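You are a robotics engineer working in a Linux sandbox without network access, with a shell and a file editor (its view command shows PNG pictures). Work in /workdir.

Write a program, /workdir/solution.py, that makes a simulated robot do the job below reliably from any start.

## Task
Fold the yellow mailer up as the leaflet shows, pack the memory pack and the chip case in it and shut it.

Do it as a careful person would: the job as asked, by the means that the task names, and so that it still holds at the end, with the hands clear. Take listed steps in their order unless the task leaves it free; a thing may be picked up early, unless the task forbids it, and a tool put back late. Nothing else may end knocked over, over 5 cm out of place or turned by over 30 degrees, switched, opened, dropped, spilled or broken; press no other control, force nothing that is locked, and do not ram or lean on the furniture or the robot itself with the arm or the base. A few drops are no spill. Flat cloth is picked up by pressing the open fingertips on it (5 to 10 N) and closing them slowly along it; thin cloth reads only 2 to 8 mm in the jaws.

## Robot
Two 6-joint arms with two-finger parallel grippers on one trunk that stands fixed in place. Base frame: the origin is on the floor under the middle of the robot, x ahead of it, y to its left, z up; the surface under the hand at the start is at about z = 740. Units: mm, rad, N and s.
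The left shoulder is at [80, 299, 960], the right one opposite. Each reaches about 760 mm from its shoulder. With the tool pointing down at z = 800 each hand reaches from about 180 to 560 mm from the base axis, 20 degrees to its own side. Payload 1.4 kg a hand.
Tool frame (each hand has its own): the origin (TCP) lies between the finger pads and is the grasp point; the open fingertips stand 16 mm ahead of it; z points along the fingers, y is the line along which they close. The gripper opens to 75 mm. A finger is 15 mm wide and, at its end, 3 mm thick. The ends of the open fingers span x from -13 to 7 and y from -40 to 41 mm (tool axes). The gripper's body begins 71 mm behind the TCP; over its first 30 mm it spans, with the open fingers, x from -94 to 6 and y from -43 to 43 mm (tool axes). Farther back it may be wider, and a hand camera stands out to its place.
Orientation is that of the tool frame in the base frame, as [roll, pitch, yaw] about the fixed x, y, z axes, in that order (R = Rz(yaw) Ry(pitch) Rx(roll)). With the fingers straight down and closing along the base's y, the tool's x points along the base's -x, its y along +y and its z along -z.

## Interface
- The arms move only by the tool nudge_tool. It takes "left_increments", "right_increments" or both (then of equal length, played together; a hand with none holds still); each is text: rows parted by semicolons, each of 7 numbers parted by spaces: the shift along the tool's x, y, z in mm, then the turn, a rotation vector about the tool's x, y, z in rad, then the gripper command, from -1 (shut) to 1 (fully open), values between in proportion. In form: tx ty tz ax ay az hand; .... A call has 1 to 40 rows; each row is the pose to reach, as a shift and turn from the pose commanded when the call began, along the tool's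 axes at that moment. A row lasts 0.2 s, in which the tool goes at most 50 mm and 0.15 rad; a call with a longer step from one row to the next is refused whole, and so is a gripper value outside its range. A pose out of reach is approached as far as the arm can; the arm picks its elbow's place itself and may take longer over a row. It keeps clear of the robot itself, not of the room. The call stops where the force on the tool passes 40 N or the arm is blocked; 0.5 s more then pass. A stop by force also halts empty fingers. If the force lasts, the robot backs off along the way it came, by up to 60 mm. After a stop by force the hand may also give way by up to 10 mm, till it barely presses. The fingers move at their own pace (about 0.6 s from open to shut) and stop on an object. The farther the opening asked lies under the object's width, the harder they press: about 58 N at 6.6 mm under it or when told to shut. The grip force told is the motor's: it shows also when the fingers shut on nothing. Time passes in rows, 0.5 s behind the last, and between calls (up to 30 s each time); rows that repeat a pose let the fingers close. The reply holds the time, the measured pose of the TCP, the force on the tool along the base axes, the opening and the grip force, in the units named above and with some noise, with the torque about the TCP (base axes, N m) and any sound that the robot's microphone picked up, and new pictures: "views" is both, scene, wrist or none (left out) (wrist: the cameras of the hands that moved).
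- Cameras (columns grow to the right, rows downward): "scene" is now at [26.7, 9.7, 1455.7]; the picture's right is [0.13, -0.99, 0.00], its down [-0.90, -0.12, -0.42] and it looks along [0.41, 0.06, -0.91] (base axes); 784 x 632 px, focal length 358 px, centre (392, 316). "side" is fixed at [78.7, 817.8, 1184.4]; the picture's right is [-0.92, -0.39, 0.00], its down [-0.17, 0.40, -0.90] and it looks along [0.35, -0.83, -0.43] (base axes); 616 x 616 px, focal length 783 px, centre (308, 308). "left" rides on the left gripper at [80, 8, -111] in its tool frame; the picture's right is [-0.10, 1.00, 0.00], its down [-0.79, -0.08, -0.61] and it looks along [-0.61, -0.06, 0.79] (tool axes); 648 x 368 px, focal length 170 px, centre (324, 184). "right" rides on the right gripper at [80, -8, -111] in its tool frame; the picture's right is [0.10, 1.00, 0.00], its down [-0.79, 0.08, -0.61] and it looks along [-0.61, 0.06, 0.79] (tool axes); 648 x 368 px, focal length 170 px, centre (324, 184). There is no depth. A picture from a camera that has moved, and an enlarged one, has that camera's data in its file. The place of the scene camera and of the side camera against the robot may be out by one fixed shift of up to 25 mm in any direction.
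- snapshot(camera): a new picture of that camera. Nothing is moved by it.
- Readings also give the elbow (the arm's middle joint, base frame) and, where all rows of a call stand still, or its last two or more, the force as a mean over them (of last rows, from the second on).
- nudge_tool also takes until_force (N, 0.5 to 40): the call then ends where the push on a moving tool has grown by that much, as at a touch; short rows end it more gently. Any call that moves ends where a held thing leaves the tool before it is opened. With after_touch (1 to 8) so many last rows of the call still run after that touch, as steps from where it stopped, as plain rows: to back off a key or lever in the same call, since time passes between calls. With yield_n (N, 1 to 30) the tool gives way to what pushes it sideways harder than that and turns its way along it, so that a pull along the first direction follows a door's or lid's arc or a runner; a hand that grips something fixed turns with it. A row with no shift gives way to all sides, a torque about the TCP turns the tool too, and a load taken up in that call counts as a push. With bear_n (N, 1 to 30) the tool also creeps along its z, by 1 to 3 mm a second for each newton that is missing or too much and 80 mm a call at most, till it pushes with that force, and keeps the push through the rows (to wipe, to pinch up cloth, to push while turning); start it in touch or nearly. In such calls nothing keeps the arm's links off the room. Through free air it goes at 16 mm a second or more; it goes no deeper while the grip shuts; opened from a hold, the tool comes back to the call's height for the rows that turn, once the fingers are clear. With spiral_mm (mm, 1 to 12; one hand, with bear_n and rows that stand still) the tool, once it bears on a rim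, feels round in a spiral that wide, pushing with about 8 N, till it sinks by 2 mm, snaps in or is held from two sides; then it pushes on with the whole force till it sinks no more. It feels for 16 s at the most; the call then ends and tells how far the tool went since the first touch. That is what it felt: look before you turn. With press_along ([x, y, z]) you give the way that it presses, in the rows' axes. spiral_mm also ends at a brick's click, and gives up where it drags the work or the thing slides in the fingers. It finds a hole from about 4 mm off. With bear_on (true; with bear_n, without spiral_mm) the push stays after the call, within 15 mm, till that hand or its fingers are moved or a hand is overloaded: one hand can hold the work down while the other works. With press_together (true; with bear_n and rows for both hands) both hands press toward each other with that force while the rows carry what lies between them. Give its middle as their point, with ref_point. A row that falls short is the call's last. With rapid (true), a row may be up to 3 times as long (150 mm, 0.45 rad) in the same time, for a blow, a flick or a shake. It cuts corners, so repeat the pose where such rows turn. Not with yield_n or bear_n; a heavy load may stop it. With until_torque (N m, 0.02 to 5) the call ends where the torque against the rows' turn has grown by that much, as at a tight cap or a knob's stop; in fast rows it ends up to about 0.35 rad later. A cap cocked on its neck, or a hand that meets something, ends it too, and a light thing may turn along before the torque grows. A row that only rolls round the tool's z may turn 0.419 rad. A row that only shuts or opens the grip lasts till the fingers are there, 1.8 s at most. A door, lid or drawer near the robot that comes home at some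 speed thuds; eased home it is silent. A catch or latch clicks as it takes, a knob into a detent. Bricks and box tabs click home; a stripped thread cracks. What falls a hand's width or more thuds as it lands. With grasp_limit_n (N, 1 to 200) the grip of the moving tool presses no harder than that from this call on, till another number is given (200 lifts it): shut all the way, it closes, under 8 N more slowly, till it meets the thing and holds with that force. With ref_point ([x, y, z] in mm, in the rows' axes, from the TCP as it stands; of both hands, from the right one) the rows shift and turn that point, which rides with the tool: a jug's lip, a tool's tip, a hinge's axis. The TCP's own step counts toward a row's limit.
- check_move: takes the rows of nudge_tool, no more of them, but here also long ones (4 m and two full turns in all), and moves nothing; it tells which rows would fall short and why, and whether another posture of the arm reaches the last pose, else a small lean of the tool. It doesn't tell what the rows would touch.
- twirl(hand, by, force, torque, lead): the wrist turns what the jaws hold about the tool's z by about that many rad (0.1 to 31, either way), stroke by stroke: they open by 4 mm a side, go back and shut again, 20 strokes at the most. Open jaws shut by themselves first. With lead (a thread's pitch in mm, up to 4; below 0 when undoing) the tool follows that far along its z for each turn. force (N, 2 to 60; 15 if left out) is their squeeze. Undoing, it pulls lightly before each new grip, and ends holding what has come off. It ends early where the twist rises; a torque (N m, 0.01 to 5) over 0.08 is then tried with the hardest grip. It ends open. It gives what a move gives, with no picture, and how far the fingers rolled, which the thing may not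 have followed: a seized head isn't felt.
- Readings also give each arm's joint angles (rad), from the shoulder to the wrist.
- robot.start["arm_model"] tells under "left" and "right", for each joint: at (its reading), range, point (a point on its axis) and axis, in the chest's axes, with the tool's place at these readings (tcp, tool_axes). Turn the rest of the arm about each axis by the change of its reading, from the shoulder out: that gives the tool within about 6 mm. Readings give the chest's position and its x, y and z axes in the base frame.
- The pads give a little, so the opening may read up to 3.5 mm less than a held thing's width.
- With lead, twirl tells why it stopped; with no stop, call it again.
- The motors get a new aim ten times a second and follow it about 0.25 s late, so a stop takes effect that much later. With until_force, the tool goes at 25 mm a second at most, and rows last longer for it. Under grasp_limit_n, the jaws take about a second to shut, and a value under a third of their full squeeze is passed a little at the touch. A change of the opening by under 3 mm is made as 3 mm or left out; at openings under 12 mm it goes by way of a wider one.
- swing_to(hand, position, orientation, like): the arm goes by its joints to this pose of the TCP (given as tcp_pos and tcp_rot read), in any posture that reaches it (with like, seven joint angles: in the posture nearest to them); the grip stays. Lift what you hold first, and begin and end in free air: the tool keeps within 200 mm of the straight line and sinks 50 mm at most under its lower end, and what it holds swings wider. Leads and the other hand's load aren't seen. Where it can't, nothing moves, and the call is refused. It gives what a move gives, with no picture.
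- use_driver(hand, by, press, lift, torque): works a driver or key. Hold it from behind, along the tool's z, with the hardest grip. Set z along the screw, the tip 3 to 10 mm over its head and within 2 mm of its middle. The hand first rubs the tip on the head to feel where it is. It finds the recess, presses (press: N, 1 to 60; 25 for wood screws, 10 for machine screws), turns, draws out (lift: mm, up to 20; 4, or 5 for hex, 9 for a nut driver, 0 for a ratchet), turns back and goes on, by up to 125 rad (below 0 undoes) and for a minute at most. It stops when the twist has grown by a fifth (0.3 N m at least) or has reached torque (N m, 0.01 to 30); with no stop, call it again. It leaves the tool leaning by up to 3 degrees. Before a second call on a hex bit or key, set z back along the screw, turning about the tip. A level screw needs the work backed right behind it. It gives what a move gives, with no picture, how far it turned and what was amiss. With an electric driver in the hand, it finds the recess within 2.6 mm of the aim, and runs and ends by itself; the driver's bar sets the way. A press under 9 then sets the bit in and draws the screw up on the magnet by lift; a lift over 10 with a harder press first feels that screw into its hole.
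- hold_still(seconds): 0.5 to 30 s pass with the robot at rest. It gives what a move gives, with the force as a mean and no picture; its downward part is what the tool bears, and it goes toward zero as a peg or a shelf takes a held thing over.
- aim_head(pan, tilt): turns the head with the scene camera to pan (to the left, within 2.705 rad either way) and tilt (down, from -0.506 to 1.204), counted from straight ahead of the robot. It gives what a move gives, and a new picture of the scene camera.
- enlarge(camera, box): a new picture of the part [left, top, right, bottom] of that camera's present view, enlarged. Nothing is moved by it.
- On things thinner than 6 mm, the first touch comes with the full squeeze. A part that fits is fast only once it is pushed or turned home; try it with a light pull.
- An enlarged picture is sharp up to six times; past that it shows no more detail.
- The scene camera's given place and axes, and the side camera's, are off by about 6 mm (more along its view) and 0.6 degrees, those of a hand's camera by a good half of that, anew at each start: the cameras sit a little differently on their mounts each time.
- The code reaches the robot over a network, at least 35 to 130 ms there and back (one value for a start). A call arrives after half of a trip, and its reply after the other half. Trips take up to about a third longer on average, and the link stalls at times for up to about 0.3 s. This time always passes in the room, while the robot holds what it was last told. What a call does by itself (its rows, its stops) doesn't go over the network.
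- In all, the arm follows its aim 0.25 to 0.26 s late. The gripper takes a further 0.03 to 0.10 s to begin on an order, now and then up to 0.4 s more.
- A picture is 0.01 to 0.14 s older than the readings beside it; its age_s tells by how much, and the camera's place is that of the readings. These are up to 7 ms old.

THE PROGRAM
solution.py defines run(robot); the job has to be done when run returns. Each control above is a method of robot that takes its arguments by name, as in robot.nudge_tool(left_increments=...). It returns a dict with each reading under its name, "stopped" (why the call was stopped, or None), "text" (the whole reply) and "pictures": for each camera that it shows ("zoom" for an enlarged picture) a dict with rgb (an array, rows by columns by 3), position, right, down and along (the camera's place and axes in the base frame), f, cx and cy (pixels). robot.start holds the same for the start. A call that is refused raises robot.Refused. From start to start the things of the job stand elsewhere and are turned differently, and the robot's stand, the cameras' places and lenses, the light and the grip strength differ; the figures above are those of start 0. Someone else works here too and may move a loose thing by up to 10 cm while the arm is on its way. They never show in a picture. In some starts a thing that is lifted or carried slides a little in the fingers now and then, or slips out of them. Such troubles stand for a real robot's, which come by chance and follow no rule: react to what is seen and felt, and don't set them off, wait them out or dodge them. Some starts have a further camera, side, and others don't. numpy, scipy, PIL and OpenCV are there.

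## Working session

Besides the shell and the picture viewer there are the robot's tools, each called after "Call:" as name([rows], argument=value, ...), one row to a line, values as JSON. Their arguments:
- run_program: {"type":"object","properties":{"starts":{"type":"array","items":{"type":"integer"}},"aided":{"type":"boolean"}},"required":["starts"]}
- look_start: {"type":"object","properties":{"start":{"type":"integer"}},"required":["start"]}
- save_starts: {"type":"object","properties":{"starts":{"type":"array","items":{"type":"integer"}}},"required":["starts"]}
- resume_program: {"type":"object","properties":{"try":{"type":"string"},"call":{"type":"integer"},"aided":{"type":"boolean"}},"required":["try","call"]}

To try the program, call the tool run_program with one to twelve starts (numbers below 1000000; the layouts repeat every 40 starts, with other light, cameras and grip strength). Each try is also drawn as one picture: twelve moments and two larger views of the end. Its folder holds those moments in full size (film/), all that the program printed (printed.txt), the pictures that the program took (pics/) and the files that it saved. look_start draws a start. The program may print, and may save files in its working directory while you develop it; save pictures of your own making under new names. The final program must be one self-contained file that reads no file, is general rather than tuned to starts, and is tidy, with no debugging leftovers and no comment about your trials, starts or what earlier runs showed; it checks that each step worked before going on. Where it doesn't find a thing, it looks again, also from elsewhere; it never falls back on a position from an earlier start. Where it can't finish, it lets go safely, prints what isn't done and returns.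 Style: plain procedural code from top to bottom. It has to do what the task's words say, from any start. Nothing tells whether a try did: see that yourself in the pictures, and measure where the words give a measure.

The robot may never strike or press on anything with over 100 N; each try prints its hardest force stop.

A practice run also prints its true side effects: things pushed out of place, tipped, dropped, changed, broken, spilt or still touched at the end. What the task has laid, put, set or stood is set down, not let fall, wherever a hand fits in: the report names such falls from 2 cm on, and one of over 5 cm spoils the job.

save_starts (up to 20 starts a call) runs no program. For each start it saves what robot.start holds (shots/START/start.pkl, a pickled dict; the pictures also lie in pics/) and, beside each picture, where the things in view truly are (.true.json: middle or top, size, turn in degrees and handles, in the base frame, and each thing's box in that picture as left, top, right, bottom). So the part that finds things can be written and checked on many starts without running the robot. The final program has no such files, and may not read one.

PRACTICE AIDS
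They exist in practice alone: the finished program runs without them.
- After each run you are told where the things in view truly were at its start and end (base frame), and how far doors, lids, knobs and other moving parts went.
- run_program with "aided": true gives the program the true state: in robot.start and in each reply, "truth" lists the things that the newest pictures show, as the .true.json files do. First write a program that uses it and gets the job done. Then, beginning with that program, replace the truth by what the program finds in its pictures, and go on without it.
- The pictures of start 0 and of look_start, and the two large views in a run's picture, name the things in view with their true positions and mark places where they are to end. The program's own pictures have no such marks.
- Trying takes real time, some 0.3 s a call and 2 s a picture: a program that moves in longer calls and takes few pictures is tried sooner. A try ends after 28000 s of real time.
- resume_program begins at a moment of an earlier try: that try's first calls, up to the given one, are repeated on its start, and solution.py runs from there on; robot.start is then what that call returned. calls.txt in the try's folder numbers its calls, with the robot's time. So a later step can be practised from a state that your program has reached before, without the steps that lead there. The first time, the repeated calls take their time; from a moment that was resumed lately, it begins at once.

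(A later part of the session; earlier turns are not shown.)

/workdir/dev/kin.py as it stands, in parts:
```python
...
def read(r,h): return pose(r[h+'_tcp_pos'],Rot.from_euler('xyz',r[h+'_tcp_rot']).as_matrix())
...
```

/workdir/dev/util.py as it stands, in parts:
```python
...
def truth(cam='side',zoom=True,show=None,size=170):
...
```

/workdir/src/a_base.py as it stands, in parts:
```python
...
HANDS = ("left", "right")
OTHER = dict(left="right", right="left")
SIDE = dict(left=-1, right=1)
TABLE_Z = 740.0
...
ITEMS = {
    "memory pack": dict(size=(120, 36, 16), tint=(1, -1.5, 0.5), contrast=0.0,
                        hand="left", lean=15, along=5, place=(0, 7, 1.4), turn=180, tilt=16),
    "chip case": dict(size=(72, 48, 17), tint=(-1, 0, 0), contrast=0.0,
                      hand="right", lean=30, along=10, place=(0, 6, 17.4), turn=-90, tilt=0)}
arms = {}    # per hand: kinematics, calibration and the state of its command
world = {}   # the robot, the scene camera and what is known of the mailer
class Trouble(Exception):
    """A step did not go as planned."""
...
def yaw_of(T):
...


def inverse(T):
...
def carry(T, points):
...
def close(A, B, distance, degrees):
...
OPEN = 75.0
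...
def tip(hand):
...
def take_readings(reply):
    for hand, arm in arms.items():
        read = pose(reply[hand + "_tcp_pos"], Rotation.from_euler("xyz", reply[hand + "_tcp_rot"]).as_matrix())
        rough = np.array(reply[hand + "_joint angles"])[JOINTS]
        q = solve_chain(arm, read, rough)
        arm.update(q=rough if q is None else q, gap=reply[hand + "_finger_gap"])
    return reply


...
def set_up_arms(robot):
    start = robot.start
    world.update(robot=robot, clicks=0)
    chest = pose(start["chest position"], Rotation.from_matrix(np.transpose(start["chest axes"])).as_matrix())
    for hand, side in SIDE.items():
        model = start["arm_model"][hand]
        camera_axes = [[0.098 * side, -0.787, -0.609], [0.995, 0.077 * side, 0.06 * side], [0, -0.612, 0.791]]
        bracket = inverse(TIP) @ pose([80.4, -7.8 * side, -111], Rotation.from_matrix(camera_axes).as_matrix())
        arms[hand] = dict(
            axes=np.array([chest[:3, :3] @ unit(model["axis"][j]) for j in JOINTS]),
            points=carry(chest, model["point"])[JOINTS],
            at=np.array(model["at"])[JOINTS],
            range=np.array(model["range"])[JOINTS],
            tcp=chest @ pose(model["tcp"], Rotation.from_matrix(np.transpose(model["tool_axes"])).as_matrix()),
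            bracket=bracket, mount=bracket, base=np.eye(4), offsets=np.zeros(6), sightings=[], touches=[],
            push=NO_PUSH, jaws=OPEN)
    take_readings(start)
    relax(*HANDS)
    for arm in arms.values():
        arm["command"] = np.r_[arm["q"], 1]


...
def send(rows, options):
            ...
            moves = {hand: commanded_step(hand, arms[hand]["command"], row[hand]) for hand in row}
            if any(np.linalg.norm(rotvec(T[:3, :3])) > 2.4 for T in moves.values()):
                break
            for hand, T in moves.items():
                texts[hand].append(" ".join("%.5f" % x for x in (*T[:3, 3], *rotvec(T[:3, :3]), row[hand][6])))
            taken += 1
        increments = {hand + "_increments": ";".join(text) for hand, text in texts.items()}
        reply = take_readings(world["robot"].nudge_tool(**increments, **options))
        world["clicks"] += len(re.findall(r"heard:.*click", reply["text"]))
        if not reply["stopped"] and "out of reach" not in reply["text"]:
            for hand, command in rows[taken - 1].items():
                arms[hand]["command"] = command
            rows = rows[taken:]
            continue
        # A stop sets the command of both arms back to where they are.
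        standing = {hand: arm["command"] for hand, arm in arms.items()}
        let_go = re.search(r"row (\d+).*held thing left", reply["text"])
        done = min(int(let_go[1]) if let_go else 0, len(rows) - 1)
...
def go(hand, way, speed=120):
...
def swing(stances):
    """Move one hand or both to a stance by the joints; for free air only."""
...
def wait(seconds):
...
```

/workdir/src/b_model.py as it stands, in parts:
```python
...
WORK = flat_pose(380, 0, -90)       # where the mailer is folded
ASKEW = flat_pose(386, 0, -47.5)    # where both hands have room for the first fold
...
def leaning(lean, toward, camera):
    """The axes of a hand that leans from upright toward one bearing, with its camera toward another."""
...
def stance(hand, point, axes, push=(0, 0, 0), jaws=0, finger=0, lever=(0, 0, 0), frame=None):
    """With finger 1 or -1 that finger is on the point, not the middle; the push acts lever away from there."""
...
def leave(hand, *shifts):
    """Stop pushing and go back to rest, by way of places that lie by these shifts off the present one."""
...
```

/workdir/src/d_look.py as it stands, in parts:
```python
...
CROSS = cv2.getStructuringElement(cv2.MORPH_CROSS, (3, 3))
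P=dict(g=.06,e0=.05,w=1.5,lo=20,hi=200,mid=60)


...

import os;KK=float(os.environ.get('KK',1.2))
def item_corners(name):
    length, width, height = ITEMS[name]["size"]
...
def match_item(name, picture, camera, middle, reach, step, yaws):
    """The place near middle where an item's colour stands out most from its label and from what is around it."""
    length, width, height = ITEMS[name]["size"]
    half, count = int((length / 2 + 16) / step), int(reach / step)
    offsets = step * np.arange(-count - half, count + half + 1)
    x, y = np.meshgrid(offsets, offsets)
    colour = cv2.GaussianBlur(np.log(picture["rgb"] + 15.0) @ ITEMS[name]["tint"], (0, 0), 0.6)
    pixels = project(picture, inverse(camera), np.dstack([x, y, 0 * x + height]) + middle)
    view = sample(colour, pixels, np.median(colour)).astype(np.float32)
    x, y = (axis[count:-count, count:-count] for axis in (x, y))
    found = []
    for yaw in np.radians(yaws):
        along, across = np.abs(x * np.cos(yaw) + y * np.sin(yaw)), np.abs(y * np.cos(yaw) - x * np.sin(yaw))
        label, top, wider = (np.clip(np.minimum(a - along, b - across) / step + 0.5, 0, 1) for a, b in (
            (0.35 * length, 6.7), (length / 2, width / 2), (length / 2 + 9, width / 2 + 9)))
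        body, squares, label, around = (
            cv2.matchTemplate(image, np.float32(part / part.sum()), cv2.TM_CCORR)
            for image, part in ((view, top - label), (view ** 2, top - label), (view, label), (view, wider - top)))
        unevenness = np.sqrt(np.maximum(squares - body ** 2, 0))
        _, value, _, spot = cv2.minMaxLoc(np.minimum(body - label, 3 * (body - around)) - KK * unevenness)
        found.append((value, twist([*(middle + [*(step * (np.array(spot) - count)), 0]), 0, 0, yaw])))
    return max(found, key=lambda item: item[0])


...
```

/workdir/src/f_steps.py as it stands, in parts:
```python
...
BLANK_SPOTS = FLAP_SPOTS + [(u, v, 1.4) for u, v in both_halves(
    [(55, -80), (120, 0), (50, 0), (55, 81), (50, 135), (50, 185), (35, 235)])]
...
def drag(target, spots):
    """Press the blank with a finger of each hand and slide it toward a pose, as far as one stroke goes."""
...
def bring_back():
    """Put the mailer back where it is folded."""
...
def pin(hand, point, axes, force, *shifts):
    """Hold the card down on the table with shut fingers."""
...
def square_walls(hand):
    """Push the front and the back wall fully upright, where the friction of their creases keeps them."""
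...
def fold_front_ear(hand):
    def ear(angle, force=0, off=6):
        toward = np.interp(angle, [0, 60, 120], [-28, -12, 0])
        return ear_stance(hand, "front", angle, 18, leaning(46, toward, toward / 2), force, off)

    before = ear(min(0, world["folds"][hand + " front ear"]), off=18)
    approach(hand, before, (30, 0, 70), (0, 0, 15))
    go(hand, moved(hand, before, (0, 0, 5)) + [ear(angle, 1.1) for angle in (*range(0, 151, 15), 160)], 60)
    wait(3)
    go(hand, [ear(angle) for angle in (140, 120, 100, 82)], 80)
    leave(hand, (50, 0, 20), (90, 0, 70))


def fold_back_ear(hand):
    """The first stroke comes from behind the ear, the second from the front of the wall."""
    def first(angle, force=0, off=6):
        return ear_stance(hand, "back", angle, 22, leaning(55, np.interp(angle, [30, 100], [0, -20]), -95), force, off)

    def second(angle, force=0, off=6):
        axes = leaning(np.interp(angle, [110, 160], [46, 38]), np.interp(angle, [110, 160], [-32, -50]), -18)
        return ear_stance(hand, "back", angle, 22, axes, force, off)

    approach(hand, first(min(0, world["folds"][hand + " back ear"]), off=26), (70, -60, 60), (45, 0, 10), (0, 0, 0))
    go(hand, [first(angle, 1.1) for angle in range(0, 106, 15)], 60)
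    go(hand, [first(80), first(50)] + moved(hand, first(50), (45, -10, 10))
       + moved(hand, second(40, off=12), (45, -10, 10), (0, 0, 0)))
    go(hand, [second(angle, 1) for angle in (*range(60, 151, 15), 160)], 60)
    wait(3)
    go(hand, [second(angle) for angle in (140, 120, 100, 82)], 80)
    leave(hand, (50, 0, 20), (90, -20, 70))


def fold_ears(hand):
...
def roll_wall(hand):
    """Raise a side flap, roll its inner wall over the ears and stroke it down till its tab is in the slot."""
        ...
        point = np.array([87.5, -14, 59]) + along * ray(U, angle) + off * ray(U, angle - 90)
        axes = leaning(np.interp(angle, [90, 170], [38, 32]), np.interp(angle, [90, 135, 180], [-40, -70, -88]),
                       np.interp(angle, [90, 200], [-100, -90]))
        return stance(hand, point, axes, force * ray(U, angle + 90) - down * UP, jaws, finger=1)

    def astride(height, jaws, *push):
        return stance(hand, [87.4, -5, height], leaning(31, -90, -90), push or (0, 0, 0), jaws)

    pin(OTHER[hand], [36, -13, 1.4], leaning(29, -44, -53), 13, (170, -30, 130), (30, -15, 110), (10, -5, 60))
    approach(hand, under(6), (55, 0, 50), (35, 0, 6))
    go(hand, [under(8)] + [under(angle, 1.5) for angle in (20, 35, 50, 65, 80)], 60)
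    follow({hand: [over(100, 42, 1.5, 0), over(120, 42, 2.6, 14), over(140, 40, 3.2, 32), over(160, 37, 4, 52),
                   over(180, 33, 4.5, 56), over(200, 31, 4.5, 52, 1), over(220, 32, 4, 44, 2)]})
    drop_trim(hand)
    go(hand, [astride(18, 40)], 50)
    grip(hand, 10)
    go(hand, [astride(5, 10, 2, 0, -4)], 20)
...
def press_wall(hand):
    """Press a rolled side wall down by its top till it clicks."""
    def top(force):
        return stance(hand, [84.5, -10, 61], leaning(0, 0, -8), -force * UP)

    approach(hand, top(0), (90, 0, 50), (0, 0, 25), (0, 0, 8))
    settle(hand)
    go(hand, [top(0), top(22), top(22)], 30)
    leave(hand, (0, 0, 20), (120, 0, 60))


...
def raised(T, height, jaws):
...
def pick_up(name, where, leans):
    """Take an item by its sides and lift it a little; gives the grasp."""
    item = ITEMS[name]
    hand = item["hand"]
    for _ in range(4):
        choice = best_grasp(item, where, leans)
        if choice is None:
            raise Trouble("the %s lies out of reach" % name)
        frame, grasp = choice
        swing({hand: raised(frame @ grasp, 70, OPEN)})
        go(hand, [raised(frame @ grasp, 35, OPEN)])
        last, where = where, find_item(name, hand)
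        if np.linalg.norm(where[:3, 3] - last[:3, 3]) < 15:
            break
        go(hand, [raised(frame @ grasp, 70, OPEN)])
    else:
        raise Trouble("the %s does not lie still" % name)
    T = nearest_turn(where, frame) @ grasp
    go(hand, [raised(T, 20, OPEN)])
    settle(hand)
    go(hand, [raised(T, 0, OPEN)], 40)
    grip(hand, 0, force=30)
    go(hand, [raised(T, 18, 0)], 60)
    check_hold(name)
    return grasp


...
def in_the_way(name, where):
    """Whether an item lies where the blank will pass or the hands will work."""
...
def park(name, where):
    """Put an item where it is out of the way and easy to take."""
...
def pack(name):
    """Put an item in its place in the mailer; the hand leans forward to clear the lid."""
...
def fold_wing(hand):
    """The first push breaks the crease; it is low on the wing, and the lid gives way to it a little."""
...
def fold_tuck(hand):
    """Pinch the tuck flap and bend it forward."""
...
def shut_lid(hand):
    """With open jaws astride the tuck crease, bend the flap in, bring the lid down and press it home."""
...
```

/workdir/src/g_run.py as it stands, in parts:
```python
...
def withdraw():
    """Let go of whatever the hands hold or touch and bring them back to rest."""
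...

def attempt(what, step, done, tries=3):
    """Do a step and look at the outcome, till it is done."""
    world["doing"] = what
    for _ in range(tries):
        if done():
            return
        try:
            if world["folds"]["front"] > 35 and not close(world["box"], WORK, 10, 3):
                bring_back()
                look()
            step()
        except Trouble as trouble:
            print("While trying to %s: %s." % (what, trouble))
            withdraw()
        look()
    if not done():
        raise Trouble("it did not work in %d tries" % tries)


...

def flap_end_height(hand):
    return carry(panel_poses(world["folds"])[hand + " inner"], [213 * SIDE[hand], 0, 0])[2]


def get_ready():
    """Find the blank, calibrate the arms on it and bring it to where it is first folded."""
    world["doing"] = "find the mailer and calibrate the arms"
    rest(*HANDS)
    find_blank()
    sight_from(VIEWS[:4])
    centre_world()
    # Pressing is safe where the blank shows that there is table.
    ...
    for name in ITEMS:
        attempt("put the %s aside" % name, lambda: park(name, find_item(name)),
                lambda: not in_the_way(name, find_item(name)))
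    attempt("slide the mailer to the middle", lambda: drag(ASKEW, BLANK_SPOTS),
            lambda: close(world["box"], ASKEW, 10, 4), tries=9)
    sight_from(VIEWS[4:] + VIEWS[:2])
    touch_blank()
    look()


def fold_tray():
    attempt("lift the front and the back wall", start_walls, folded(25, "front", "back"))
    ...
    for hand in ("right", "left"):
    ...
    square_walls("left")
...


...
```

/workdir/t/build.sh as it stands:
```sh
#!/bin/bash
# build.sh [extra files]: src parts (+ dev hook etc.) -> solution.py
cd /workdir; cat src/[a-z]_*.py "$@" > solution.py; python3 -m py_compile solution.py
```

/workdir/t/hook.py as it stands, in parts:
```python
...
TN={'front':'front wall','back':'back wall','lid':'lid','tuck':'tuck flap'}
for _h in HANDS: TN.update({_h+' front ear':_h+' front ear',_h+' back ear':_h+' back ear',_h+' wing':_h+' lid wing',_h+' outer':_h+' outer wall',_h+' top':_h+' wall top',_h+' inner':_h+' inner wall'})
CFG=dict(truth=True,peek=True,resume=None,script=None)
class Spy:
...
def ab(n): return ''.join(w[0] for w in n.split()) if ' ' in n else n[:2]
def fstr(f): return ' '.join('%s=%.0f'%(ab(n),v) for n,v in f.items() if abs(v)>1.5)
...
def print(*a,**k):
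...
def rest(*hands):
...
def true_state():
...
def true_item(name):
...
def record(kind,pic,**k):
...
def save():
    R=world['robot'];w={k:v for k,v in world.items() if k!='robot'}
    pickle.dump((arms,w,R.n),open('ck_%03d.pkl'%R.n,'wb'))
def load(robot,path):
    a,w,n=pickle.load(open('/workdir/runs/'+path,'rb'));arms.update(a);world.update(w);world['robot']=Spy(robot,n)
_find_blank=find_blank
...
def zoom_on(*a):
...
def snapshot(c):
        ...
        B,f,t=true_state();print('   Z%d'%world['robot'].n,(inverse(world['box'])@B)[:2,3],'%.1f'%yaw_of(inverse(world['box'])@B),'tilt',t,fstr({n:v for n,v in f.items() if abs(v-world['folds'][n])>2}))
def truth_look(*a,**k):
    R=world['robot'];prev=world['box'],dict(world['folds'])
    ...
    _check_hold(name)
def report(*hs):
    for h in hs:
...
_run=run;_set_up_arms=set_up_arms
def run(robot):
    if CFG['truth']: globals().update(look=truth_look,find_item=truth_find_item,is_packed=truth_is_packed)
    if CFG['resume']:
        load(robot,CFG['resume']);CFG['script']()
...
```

```bash
cd /workdir; python3 - <<'E'
import re
p='/workdir/src/d_look.py';s=open(p).read()
s=s.replace("import os;KK=float(os.environ.get('KK',1.2))\n","").replace(" - KK * unevenness"," - unevenness")
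s=s.replace("P=dict(g=.06,e0=.05,w=1.5,lo=20,hi=200,mid=60)\n","")
for k,v in dict(g=0.06,e0=0.05,w=1.5,lo=20,hi=200).items(): s=s.replace("P['%s']"%k,str(v))
s+='''

def see_item_from(hand, name, reach):
    below = np.r_[tip(hand)[:2, 3], TABLE_Z]
    return see_item(name, snapshot(hand), tip(hand) @ arms[hand]["mount"], below, reach)


def find_item(name):
    """Look for an item on both sides of the table, first with the scene camera and then with the hands' cameras."""
    hands = (ITEMS[name]["hand"], OTHER[ITEMS[name]["hand"]])
    for hand in hands:
        middle = np.array([430, -280 * SIDE[hand], TABLE_Z])
        picture = zoom_on(inverse(world["camera"]), middle + [(-230, -290, 0), (-230, 290, 0), (250, 0, 0)], 0)
        if (where := see_item(name, picture, world["camera"], middle, 300)) is not None:
            return where
    for hand in hands:
        swing({hand: stance(hand, [330, 0, 170], leaning(10, -60, -90), jaws=OPEN, frame=WORK)})
        wait(0.5)
        where = see_item_from(hand, name, 230)
        rest(hand)
        if where is not None:
            return where
    raise Trouble("the %s is not to be seen" % name)


def is_packed(name):
    """Whether an item is seen to lie in the mailer, where it is then drawn."""
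    place = carry(world["box"], ITEMS[name]["place"])
    picture = zoom_on(inverse(world["camera"]) @ world["box"], [(-110, -70, 0), (110, 70, 60)], 0)
    where = see_item(name, picture, world["camera"], place, 45)
    if where is not None:
        world["packed"][name] = inverse(world["box"]) @ where
    return where is not None
'''
open(p,'w').write(s)

p='/workdir/src/a_base.py';s=open(p).read()
s=s.replace("(1, -1.5, 0.5), contrast=0.0","(1, -1.5, 0.5), contrast=0.035").replace("(-1, 0, 0), contrast=0.0","(-1, 0, 0), contrast=0.2")
s=s.replace('''        world["clicks"] += len(re.findall(r"heard:.*click", reply["text"]))\n''','')
s=s.replace('''gap=reply[hand + "_finger_gap"])\n''','''gap=reply[hand + "_finger_gap"])\n    world["clicks"] += len(re.findall(r"heard:.*click", reply["text"]))\n''')
s=s.replace("world.update(robot=robot, clicks=0)","world.update(robot=robot, clicks=0, packed={})")
open(p,'w').write(s)

p='/workdir/src/f_steps.py';s=open(p).read()
s=s.replace('''        last, where = where, find_item(name, hand)
        if np.linalg.norm(where[:3, 3] - last[:3, 3]) < 15:
            break
        go(hand, [raised(frame @ grasp, 70, OPEN)])
''','''        where = see_item_from(hand, name, 60)
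        if where is not None and np.linalg.norm(where[:3, 3] - frame[:3, 3]) < 15:
            break
        leave(hand, (0, 0, 35))
        where = find_item(name)
''')
s=s.replace('''    before = ear(min(0, world["folds"][hand + " front ear"]), off=18)''','''    before = ear(-7, off=18)''')
s=s.replace('''first(min(0, world["folds"][hand + " back ear"]), off=26)''','''first(-15, off=26)''')
s=s.replace('''    pin(OTHER[hand], [36, -13, 1.4]''','''    if world["folds"][hand + " top"] + world["folds"][hand + " inner"] > 60:
        raise Trouble("the wall has sprung open")
    pin(OTHER[hand], [36, -13, 1.4]''')
open(p,'w').write(s)

p='/workdir/src/g_run.py';s=open(p).read()
a=s.index("def attempt");b=s.index("def flap_end_height")
s=s[:a]+'''def attempt(what, step, done, handled=(), tries=3):
    """Do a step, which handles these creases, and look at the outcome, till it is done."""
    world["doing"] = what
    for _ in range(tries):
        if done():
            return
        try:
            if world["folds"]["front"] > 35 and not close(world["box"], WORK, 10, 3):
                bring_back()
                look()
            step()
        except Trouble as trouble:
            print("While trying to %s: %s." % (what, trouble))
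            withdraw()
        look(*handled)
    if not done():
        raise Trouble("it did not work in %d tries" % tries)


def folded(least, *names):
    return lambda: all(world["folds"][name] >= least for name in names)


'''+s[b:]
a=s.index("def fold_tray");b=s.index("def run(")
s=s[:a]+'''def is_rolled(hand):
    folds = world["folds"]
    return folds[hand + " outer"] > 80 and folds[hand + " top"] + folds[hand + " inner"] > 145


def fold_tray():
    walls = ["front", "back"]
    ears = {hand: [hand + " front ear", hand + " back ear"] for hand in HANDS}
    flaps = {hand: [hand + " outer", hand + " top", hand + " inner"] for hand in HANDS}
    attempt("lift the front and the back wall", start_walls, folded(25, *walls), walls)
    attempt("raise the front and the back wall", raise_walls, folded(72, *walls), walls + ears["left"] + ears["right"])
    for hand in ("right", "left"):
        attempt("fold in the %s ears" % hand, lambda: fold_ears(hand), folded(76, *ears[hand]), walls + ears[hand])
    attempt("set the front and the back wall upright", lambda: square_walls("left"), folded(79, *walls), walls)
    attempt("lift the side flaps", lift_flaps, lambda: min(map(flap_end_height, HANDS)) > 12, flaps["left"] + flaps["right"])
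    for hand in HANDS:
        clicks = world["clicks"]
        attempt("roll the %s side wall" % hand, lambda: roll_wall(hand), lambda: is_rolled(hand), walls + flaps[hand])
        world["pressed"] = False
        attempt("latch the %s side wall" % hand, lambda: press_wall(hand),
                lambda: world["pressed"] and world["clicks"] > clicks and is_rolled(hand), flaps[hand])


def fill_and_shut():
    for name in ITEMS:
        attempt("pack the %s" % name, lambda: pack(name), lambda: is_packed(name), tries=4)
    for hand in ("right", "left"):
        attempt("fold the %s wing" % hand, lambda: fold_wing(hand), folded(78, hand + " wing"), ["lid", hand + " wing"])
    attempt("fold the tuck flap", lambda: fold_tuck("right"), folded(28, "tuck"), ["lid", "tuck"])
    attempt("shut the lid", lambda: shut_lid("right"), folded(82, "lid"), ["lid", "tuck"], tries=1)


'''+s[b:]
open(p,'w').write(s)
s=open('/workdir/src/f_steps.py').read()
s=s.replace('''    go(hand, [top(0), top(22), top(22)], 30)
''','''    go(hand, [top(0), top(22), top(22)], 30)
    world["pressed"] = True
''');open('/workdir/src/f_steps.py','w').write(s)

p='/workdir/t/hook.py';s=open(p).read()
s=s.replace("CFG=dict(truth=True,peek=True,","CFG=dict(peek=False,")
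a=s.index("def truth_look");b=s.index("def report")
s=s[:a]+'''_look=look
def look(*h):
    R=world['robot'];prev=world['box'],dict(world['folds'])
    try: _look(*h)
    except Trouble: record('lost',world['last zoom'],prev=prev,handled=h,packed=world['packed']);raise
    B,f=world['box'],world['folds'];tb=tf=None;ex=''
    if '' in R.truth and 'true camera' in world:
        tb,tf,tilt=true_state();d=inverse(tb)@B;seen=[n for n in TN if TN[n] in R.truth]
        ex=' ERR '+('%.0f,%.0f,%.1f '%(*d[:2,3],yaw_of(d)) if not close(tb,B,2.6,1) else '')+' '.join('%s:%.0f'%(ab(n),tf[n]) for n in seen if abs(tf[n]-f[n])>(4 if n in('front','back','lid') else 20 if n.endswith(('top','inner')) else 10))+(' TILT%d'%tilt if tilt else '')
    record('look',world['last zoom'],prev=prev,box=tb,folds=tf,handled=h,packed=dict(world['packed']),seen=(B,dict(f)));save()
    d=inverse(prev[0])@B
    print('L%d %ds [%s]'%(R.n,R.clock,world.get('doing')),B[:2,3],'%.1f'%yaw_of(B),'moved',d[:2,3],'%.1f'%yaw_of(d),fstr(f),ex if len(ex)>5 else '',flush=True)
_see_item=see_item;_match_item=match_item
def match_item(*a):
    o=_match_item(*a);world['contrast']=o[0];return o
def see_item(name,p,cam,middle,reach):
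    T=_see_item(name,p,cam,middle,reach);W=true_item(name) if 'true camera' in world else None
    record('item',p,name=name,hand=reach not in(300,45),cam=cam,where=W,box=world['box'],middle=middle,reach=reach,seen=T)
    print('  item' if reach!=45 or T is None else '  packed',name,reach,'c%.2f'%world['contrast'],*([] if T is None else [(T if reach!=45 else inverse(world['box'])@T)[:2,3],'%.0f'%yaw_of(T)]),*([] if T is None or W is None else ['err',(T-W)[:2,3]]))
    return T
_check_hold=check_hold
def check_hold(name):
    h=ITEMS[name]['hand']
    if 'truth' in world['robot'].start:
        p=snapshot(h);T=true_item(name);record('hold',p,name=name,hand=h,cam=tip(h)@arms[h]['mount'],tip=tip(h),mount=arms[h]['mount'],where=T,gap=arms[h]['gap'])
        print('  hold',name,arms[h]['gap'],None if T is None else (inverse(tip(h))@T)[:3,3],'tilt',world['robot'].truth.get(name,{}).get('tilt'))
    _check_hold(name)
'''+s[b:]
s=s.replace("    if CFG['truth']: globals().update(look=truth_look,find_item=truth_find_item,is_packed=truth_is_packed)\n","")
s=s.replace("arms.update(a);world.update(w)","arms.update(a);world['packed']={};world.update(w)")
s=s.replace("if k!='robot'}","if k not in('robot','last zoom','last snap')}")
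open(p,'w').write(s)
E
t/build.sh t/hook.py; grep -h "^L" runs/08[3-9]*/log.txt runs/090*/log.txt | grep -v "slide\|lift the front" | awk -F'moved' '{split($2,a,/[][ ]+/); if (a[2]*a[2]+a[3]*a[3]>100) print substr($0,1,130)}' | head; cat t/dry.py | head -60
```

```text
L306 624s [roll the right side wall] [387.2   4.8] -85.3 moved [-6.8 11.3] 4.8  fr=88 ba=88 li=6 lfe=89 lbe=89 lo=90 lt=87 li=93 r
L331 672s [roll the right side wall] [399.7  12.1] -78.8 moved [-6.2 13.1] 6.5  fr=88 ba=88 li=6 lfe=89 lbe=89 lo=90 lt=84 li=95 r
L356 721s [roll the right side wall] [409.9  21. ] -74.0 moved [-6.7 11.7] 4.8  fr=88 ba=90 lfe=89 lbe=89 lo=90 lt=83 li=96 rfe=88
L304 630s [roll the right side wall] [399.2   9.3] -80.4 moved [-6.7 12.2] 7.5  fr=88 ba=88 li=6 lfe=89 lbe=89 lw=-2 lo=90 lt=81 l
L329 680s [roll the right side wall] [411.1  17. ] -76.1 moved [-5.6 13. ] 4.3  fr=88 ba=88 li=6 lfe=89 lbe=89 lo=90 lt=79 li=100 
L354 731s [roll the right side wall] [421.2  23.9] -74.1 moved [-4.3 11.4] 2.0  fr=88 ba=88 li=6 lfe=89 lbe=89 lo=90 lt=78 li=101 
L376 716s [pack the chip case] [384.4  13.4] -84.3 moved [-12.7   2. ] 1.8  fr=91 ba=90 lfe=89 lbe=89 lo=90 lt=89 li=90 rfe=90 rbe
L328 626s [roll the left side wall] [388.1   5.9] -85.3 moved [-7.9 12.2] 4.7  fr=88 ba=88 li=6 lfe=89 lbe=89 lo=90 lt=86 li=93 rf
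L330 627s [roll the left side wall] [391.7   7.9] -80.7 moved [-9.8 15.8] 9.3  fr=88 ba=88 li=6 lfe=89 lbe=89 lo=90 lt=86 li=93 rf
# dry run of the whole job on the true layouts: reach, arm-arm, base and box clearances
import glob,inspect,json,pickle,sys
for f in sorted(glob.glob('/workdir/src/[a-z]_*.py')): exec(compile(open(f).read(),f.split('/')[-1],'exec'))
np.set_printoptions(precision=1,suppress=True,linewidth=200)
def hand_pts(hand,gapmm):
    s=1 if hand=='left' else -1;S=[]
    for sg in(1,-1):
        for z,x0,th in[(-1.5,-4,3),(-8,-10,3.5),(-16,-19,4.5),(-26,-28,5.5),(-36,-37,8),(-46,-47,12),(-56,-58,15),(-66,-88,18),(-75,-88,19)]:
            for x in np.linspace(x0,5.5-th/2,max(2,int((5-x0)/8)+1)): S.append((x,sg*(gapmm/2+th/2),z,th/2))
    for x in np.linspace(-78,-4,5):
        for y in(-33,-11,11,33): S.append((x,y,-97,12))
    S+=[(-44,0,-125,30),(-44,0,-150,30),(-85,0,-125,14),(88,8*s,-137,18)]+[(x,5*s,-145,7) for x in(0,20,40,60)]
    return np.array(S,float)
def spheres(hand,q,g):
    a=arms[hand];T=np.eye(4);P=[];A=[]
    for ax,pt,an in zip(a['axes'],a['points'],q-a['at']):
        P.append(carry(T,pt));A.append(T[:3,:3]@ax);T=T@about(pt,ax,an)
    T=T@a['tcp']@TIP
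    h=hand_pts(hand,g);S=[(*p,r) for p,r in zip(carry(T,h[:,:3]),h[:,3])]
    W=P[4]-A[4]*((P[4]-P[3])@A[4]);o=unit(P[4]-W)
    S+=[(*(W+o*55),33),(*(W+o*68),28),(*W,32),(*(W+T[:3,2]*30),30),(*P[3],38),(*((P[3]+W)/2),33)]
    S+=[(*(P[3]+(P[2]-P[3])*t+[0,0,35*t]),36) for t in np.linspace(.15,1,7)]
    return np.array(S)
def clr(a,b): return (np.linalg.norm(a[:,None,:3]-b[None,:,:3],axis=2)-a[:,None,3]-b[None,:,3]).min()
def base_clear(s): d=np.maximum(np.c_[s[:,0]-153,s[:,2]-837,795-s[:,2]],0);return (np.linalg.norm(d,axis=1)-s[:,3]).min()
def box_clear(S,folds):
    P=carry(inverse(world['box']),S[:,:3]);out={}
    for name,M in panel_poses(folds).items():
        p=carry(inverse(M),P);poly=np.array(PANELS[name][3],np.float32);near=np.abs(p[:,2])-S[:,3]<14
        if near.any():
            d=np.array([max(0,-cv2.pointPolygonTest(poly,(float(a),float(b)),True)) for a,b in p[near,:2]]);out[name]=(np.hypot(d,p[near,2])-S[near,3]-1.4).min()
    out['table']=(S[:,2]-740-S[:,3]).min();return out
TIME=[0];OPT=dict(box=True,all=False)
def play(paths,repeats=1,**o):
    count=max(len(p) for p in paths.values());worst=[999,999,9,9];near={};st=[x.function for x in inspect.stack()[:9]]
    f=[x for x in inspect.stack() if x.function not in('play','move','pin','swing','grip','go','follow','rest','approach','leave','pin_flap')][0]
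    free=OPT['all'] or any(k in st for k in('swing','leave','approach'))
    for i in range(count):
        for h,p in paths.items():
            a=arms[h];q,push,jw=p[min(i,len(p)-1)];T,J=joint_chain(a,q+a['offsets'])
            a.update(goal=q,q=q,push=push,jaws=jw,gap=max(jw,GAP[0]),command=q+J.T@np.r_[push[:3],push[3:]+np.cross(T[:3,:3]@TIP[:3,3],push[:3])]/STIFFNESS)
            a['Sc']=spheres(h,a['command'],jw);a['S']=spheres(h,q,jw);c=a['command']
            worst[1]=min(worst[1],base_clear(a['Sc']));worst[2]=min(worst[2],c[2]);worst[3]=min(worst[3],*(c-a['range'][:,0]),*(a['range'][:,1]-c))
            if OPT['box'] and free and('swing' in st or OPT['all'] or('leave' in st and i>=count/2)or('approach' in st and i<count/2)):
                for k,d in box_clear(a['S'],world['folds']).items():
                    if d<(12 if 'swing' in st else 4): near[k]=int(min(near.get(k,99),d))
        if all('S' in a for a in arms.values()): worst[0]=min(worst[0],clr(arms['left']['Sc'],arms['right']['Sc']),clr(arms['left']['S'],arms['right']['S'])+8)
    tag='%s:%d %s %s'%(f.function,f.lineno,'/'.join(x for x in st if x in('swing','leave','approach','rest')),'+'.join(h[0] for h in paths))
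    if worst[0]<42 or worst[1]<22 or worst[2]<.5 or worst[3]<.06: print('  !',tag,'clr %d base %d j3 %.2f lim %.2f'%tuple(worst))
    if near: print('  near',tag,near)
    TIME[0]+=(count+repeats)*.2+.7
GAP=[2.5]
def _no(*a,**k): pass
look=settle=centre_world=fit_arm=_no
def sight_blank(h): arms[h]['sightings'].append(0)
def wait(s): TIME[0]+=s
def check_hold(n): pass
class Fake: Refused=Trouble
def after(fn,**k):
    "set folds once fn's work is over (when it starts to leave)"
```

```bash
cd /workdir; python3 - <<'E'
p='/workdir/src/g_run.py';s=open(p).read()
s=s.replace('''        if done():
            return
        try:''','''        try:''').replace('''        look(*handled)
    if not done():
        raise Trouble("it did not work in %d tries" % tries)''','''        look(*handled)
        if done():
            return
    raise Trouble("it did not work in %d tries" % tries)''')
s=s.replace('''        world["pressed"] = False\n''','').replace('world["pressed"] and ','')
s=s.replace('''        attempt("put the %s aside" % name, lambda: park(name, find_item(name)),
                lambda: not in_the_way(name, find_item(name)))
    attempt("slide the mailer to the middle", lambda: drag(ASKEW, BLANK_SPOTS),
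            lambda: close(world["box"], ASKEW, 10, 4), tries=9)
''','''        if in_the_way(name, find_item(name)):
            attempt("put the %s aside" % name, lambda: park(name, find_item(name)),
                    lambda: not in_the_way(name, find_item(name)))
    if not is_askew():
        attempt("slide the mailer to the middle", lambda: drag(ASKEW, BLANK_SPOTS), is_askew, tries=9)
''').replace("def get_ready","def is_askew():\n    return close(world[\"box\"], ASKEW, 10, 4)\n\n\ndef get_ready")
open(p,'w').write(s)
p='/workdir/src/f_steps.py';s=open(p).read().replace('''    world["pressed"] = True\n''','');open(p,'w').write(s)
E
t/build.sh t/hook.py; python3 t/dry.py "layout(3);swing({'left': stance('left', [330, 0, 170], leaning(10, -60, -90), jaws=OPEN, frame=WORK)});print('ok')" | tail -3
```

```text
ok
```

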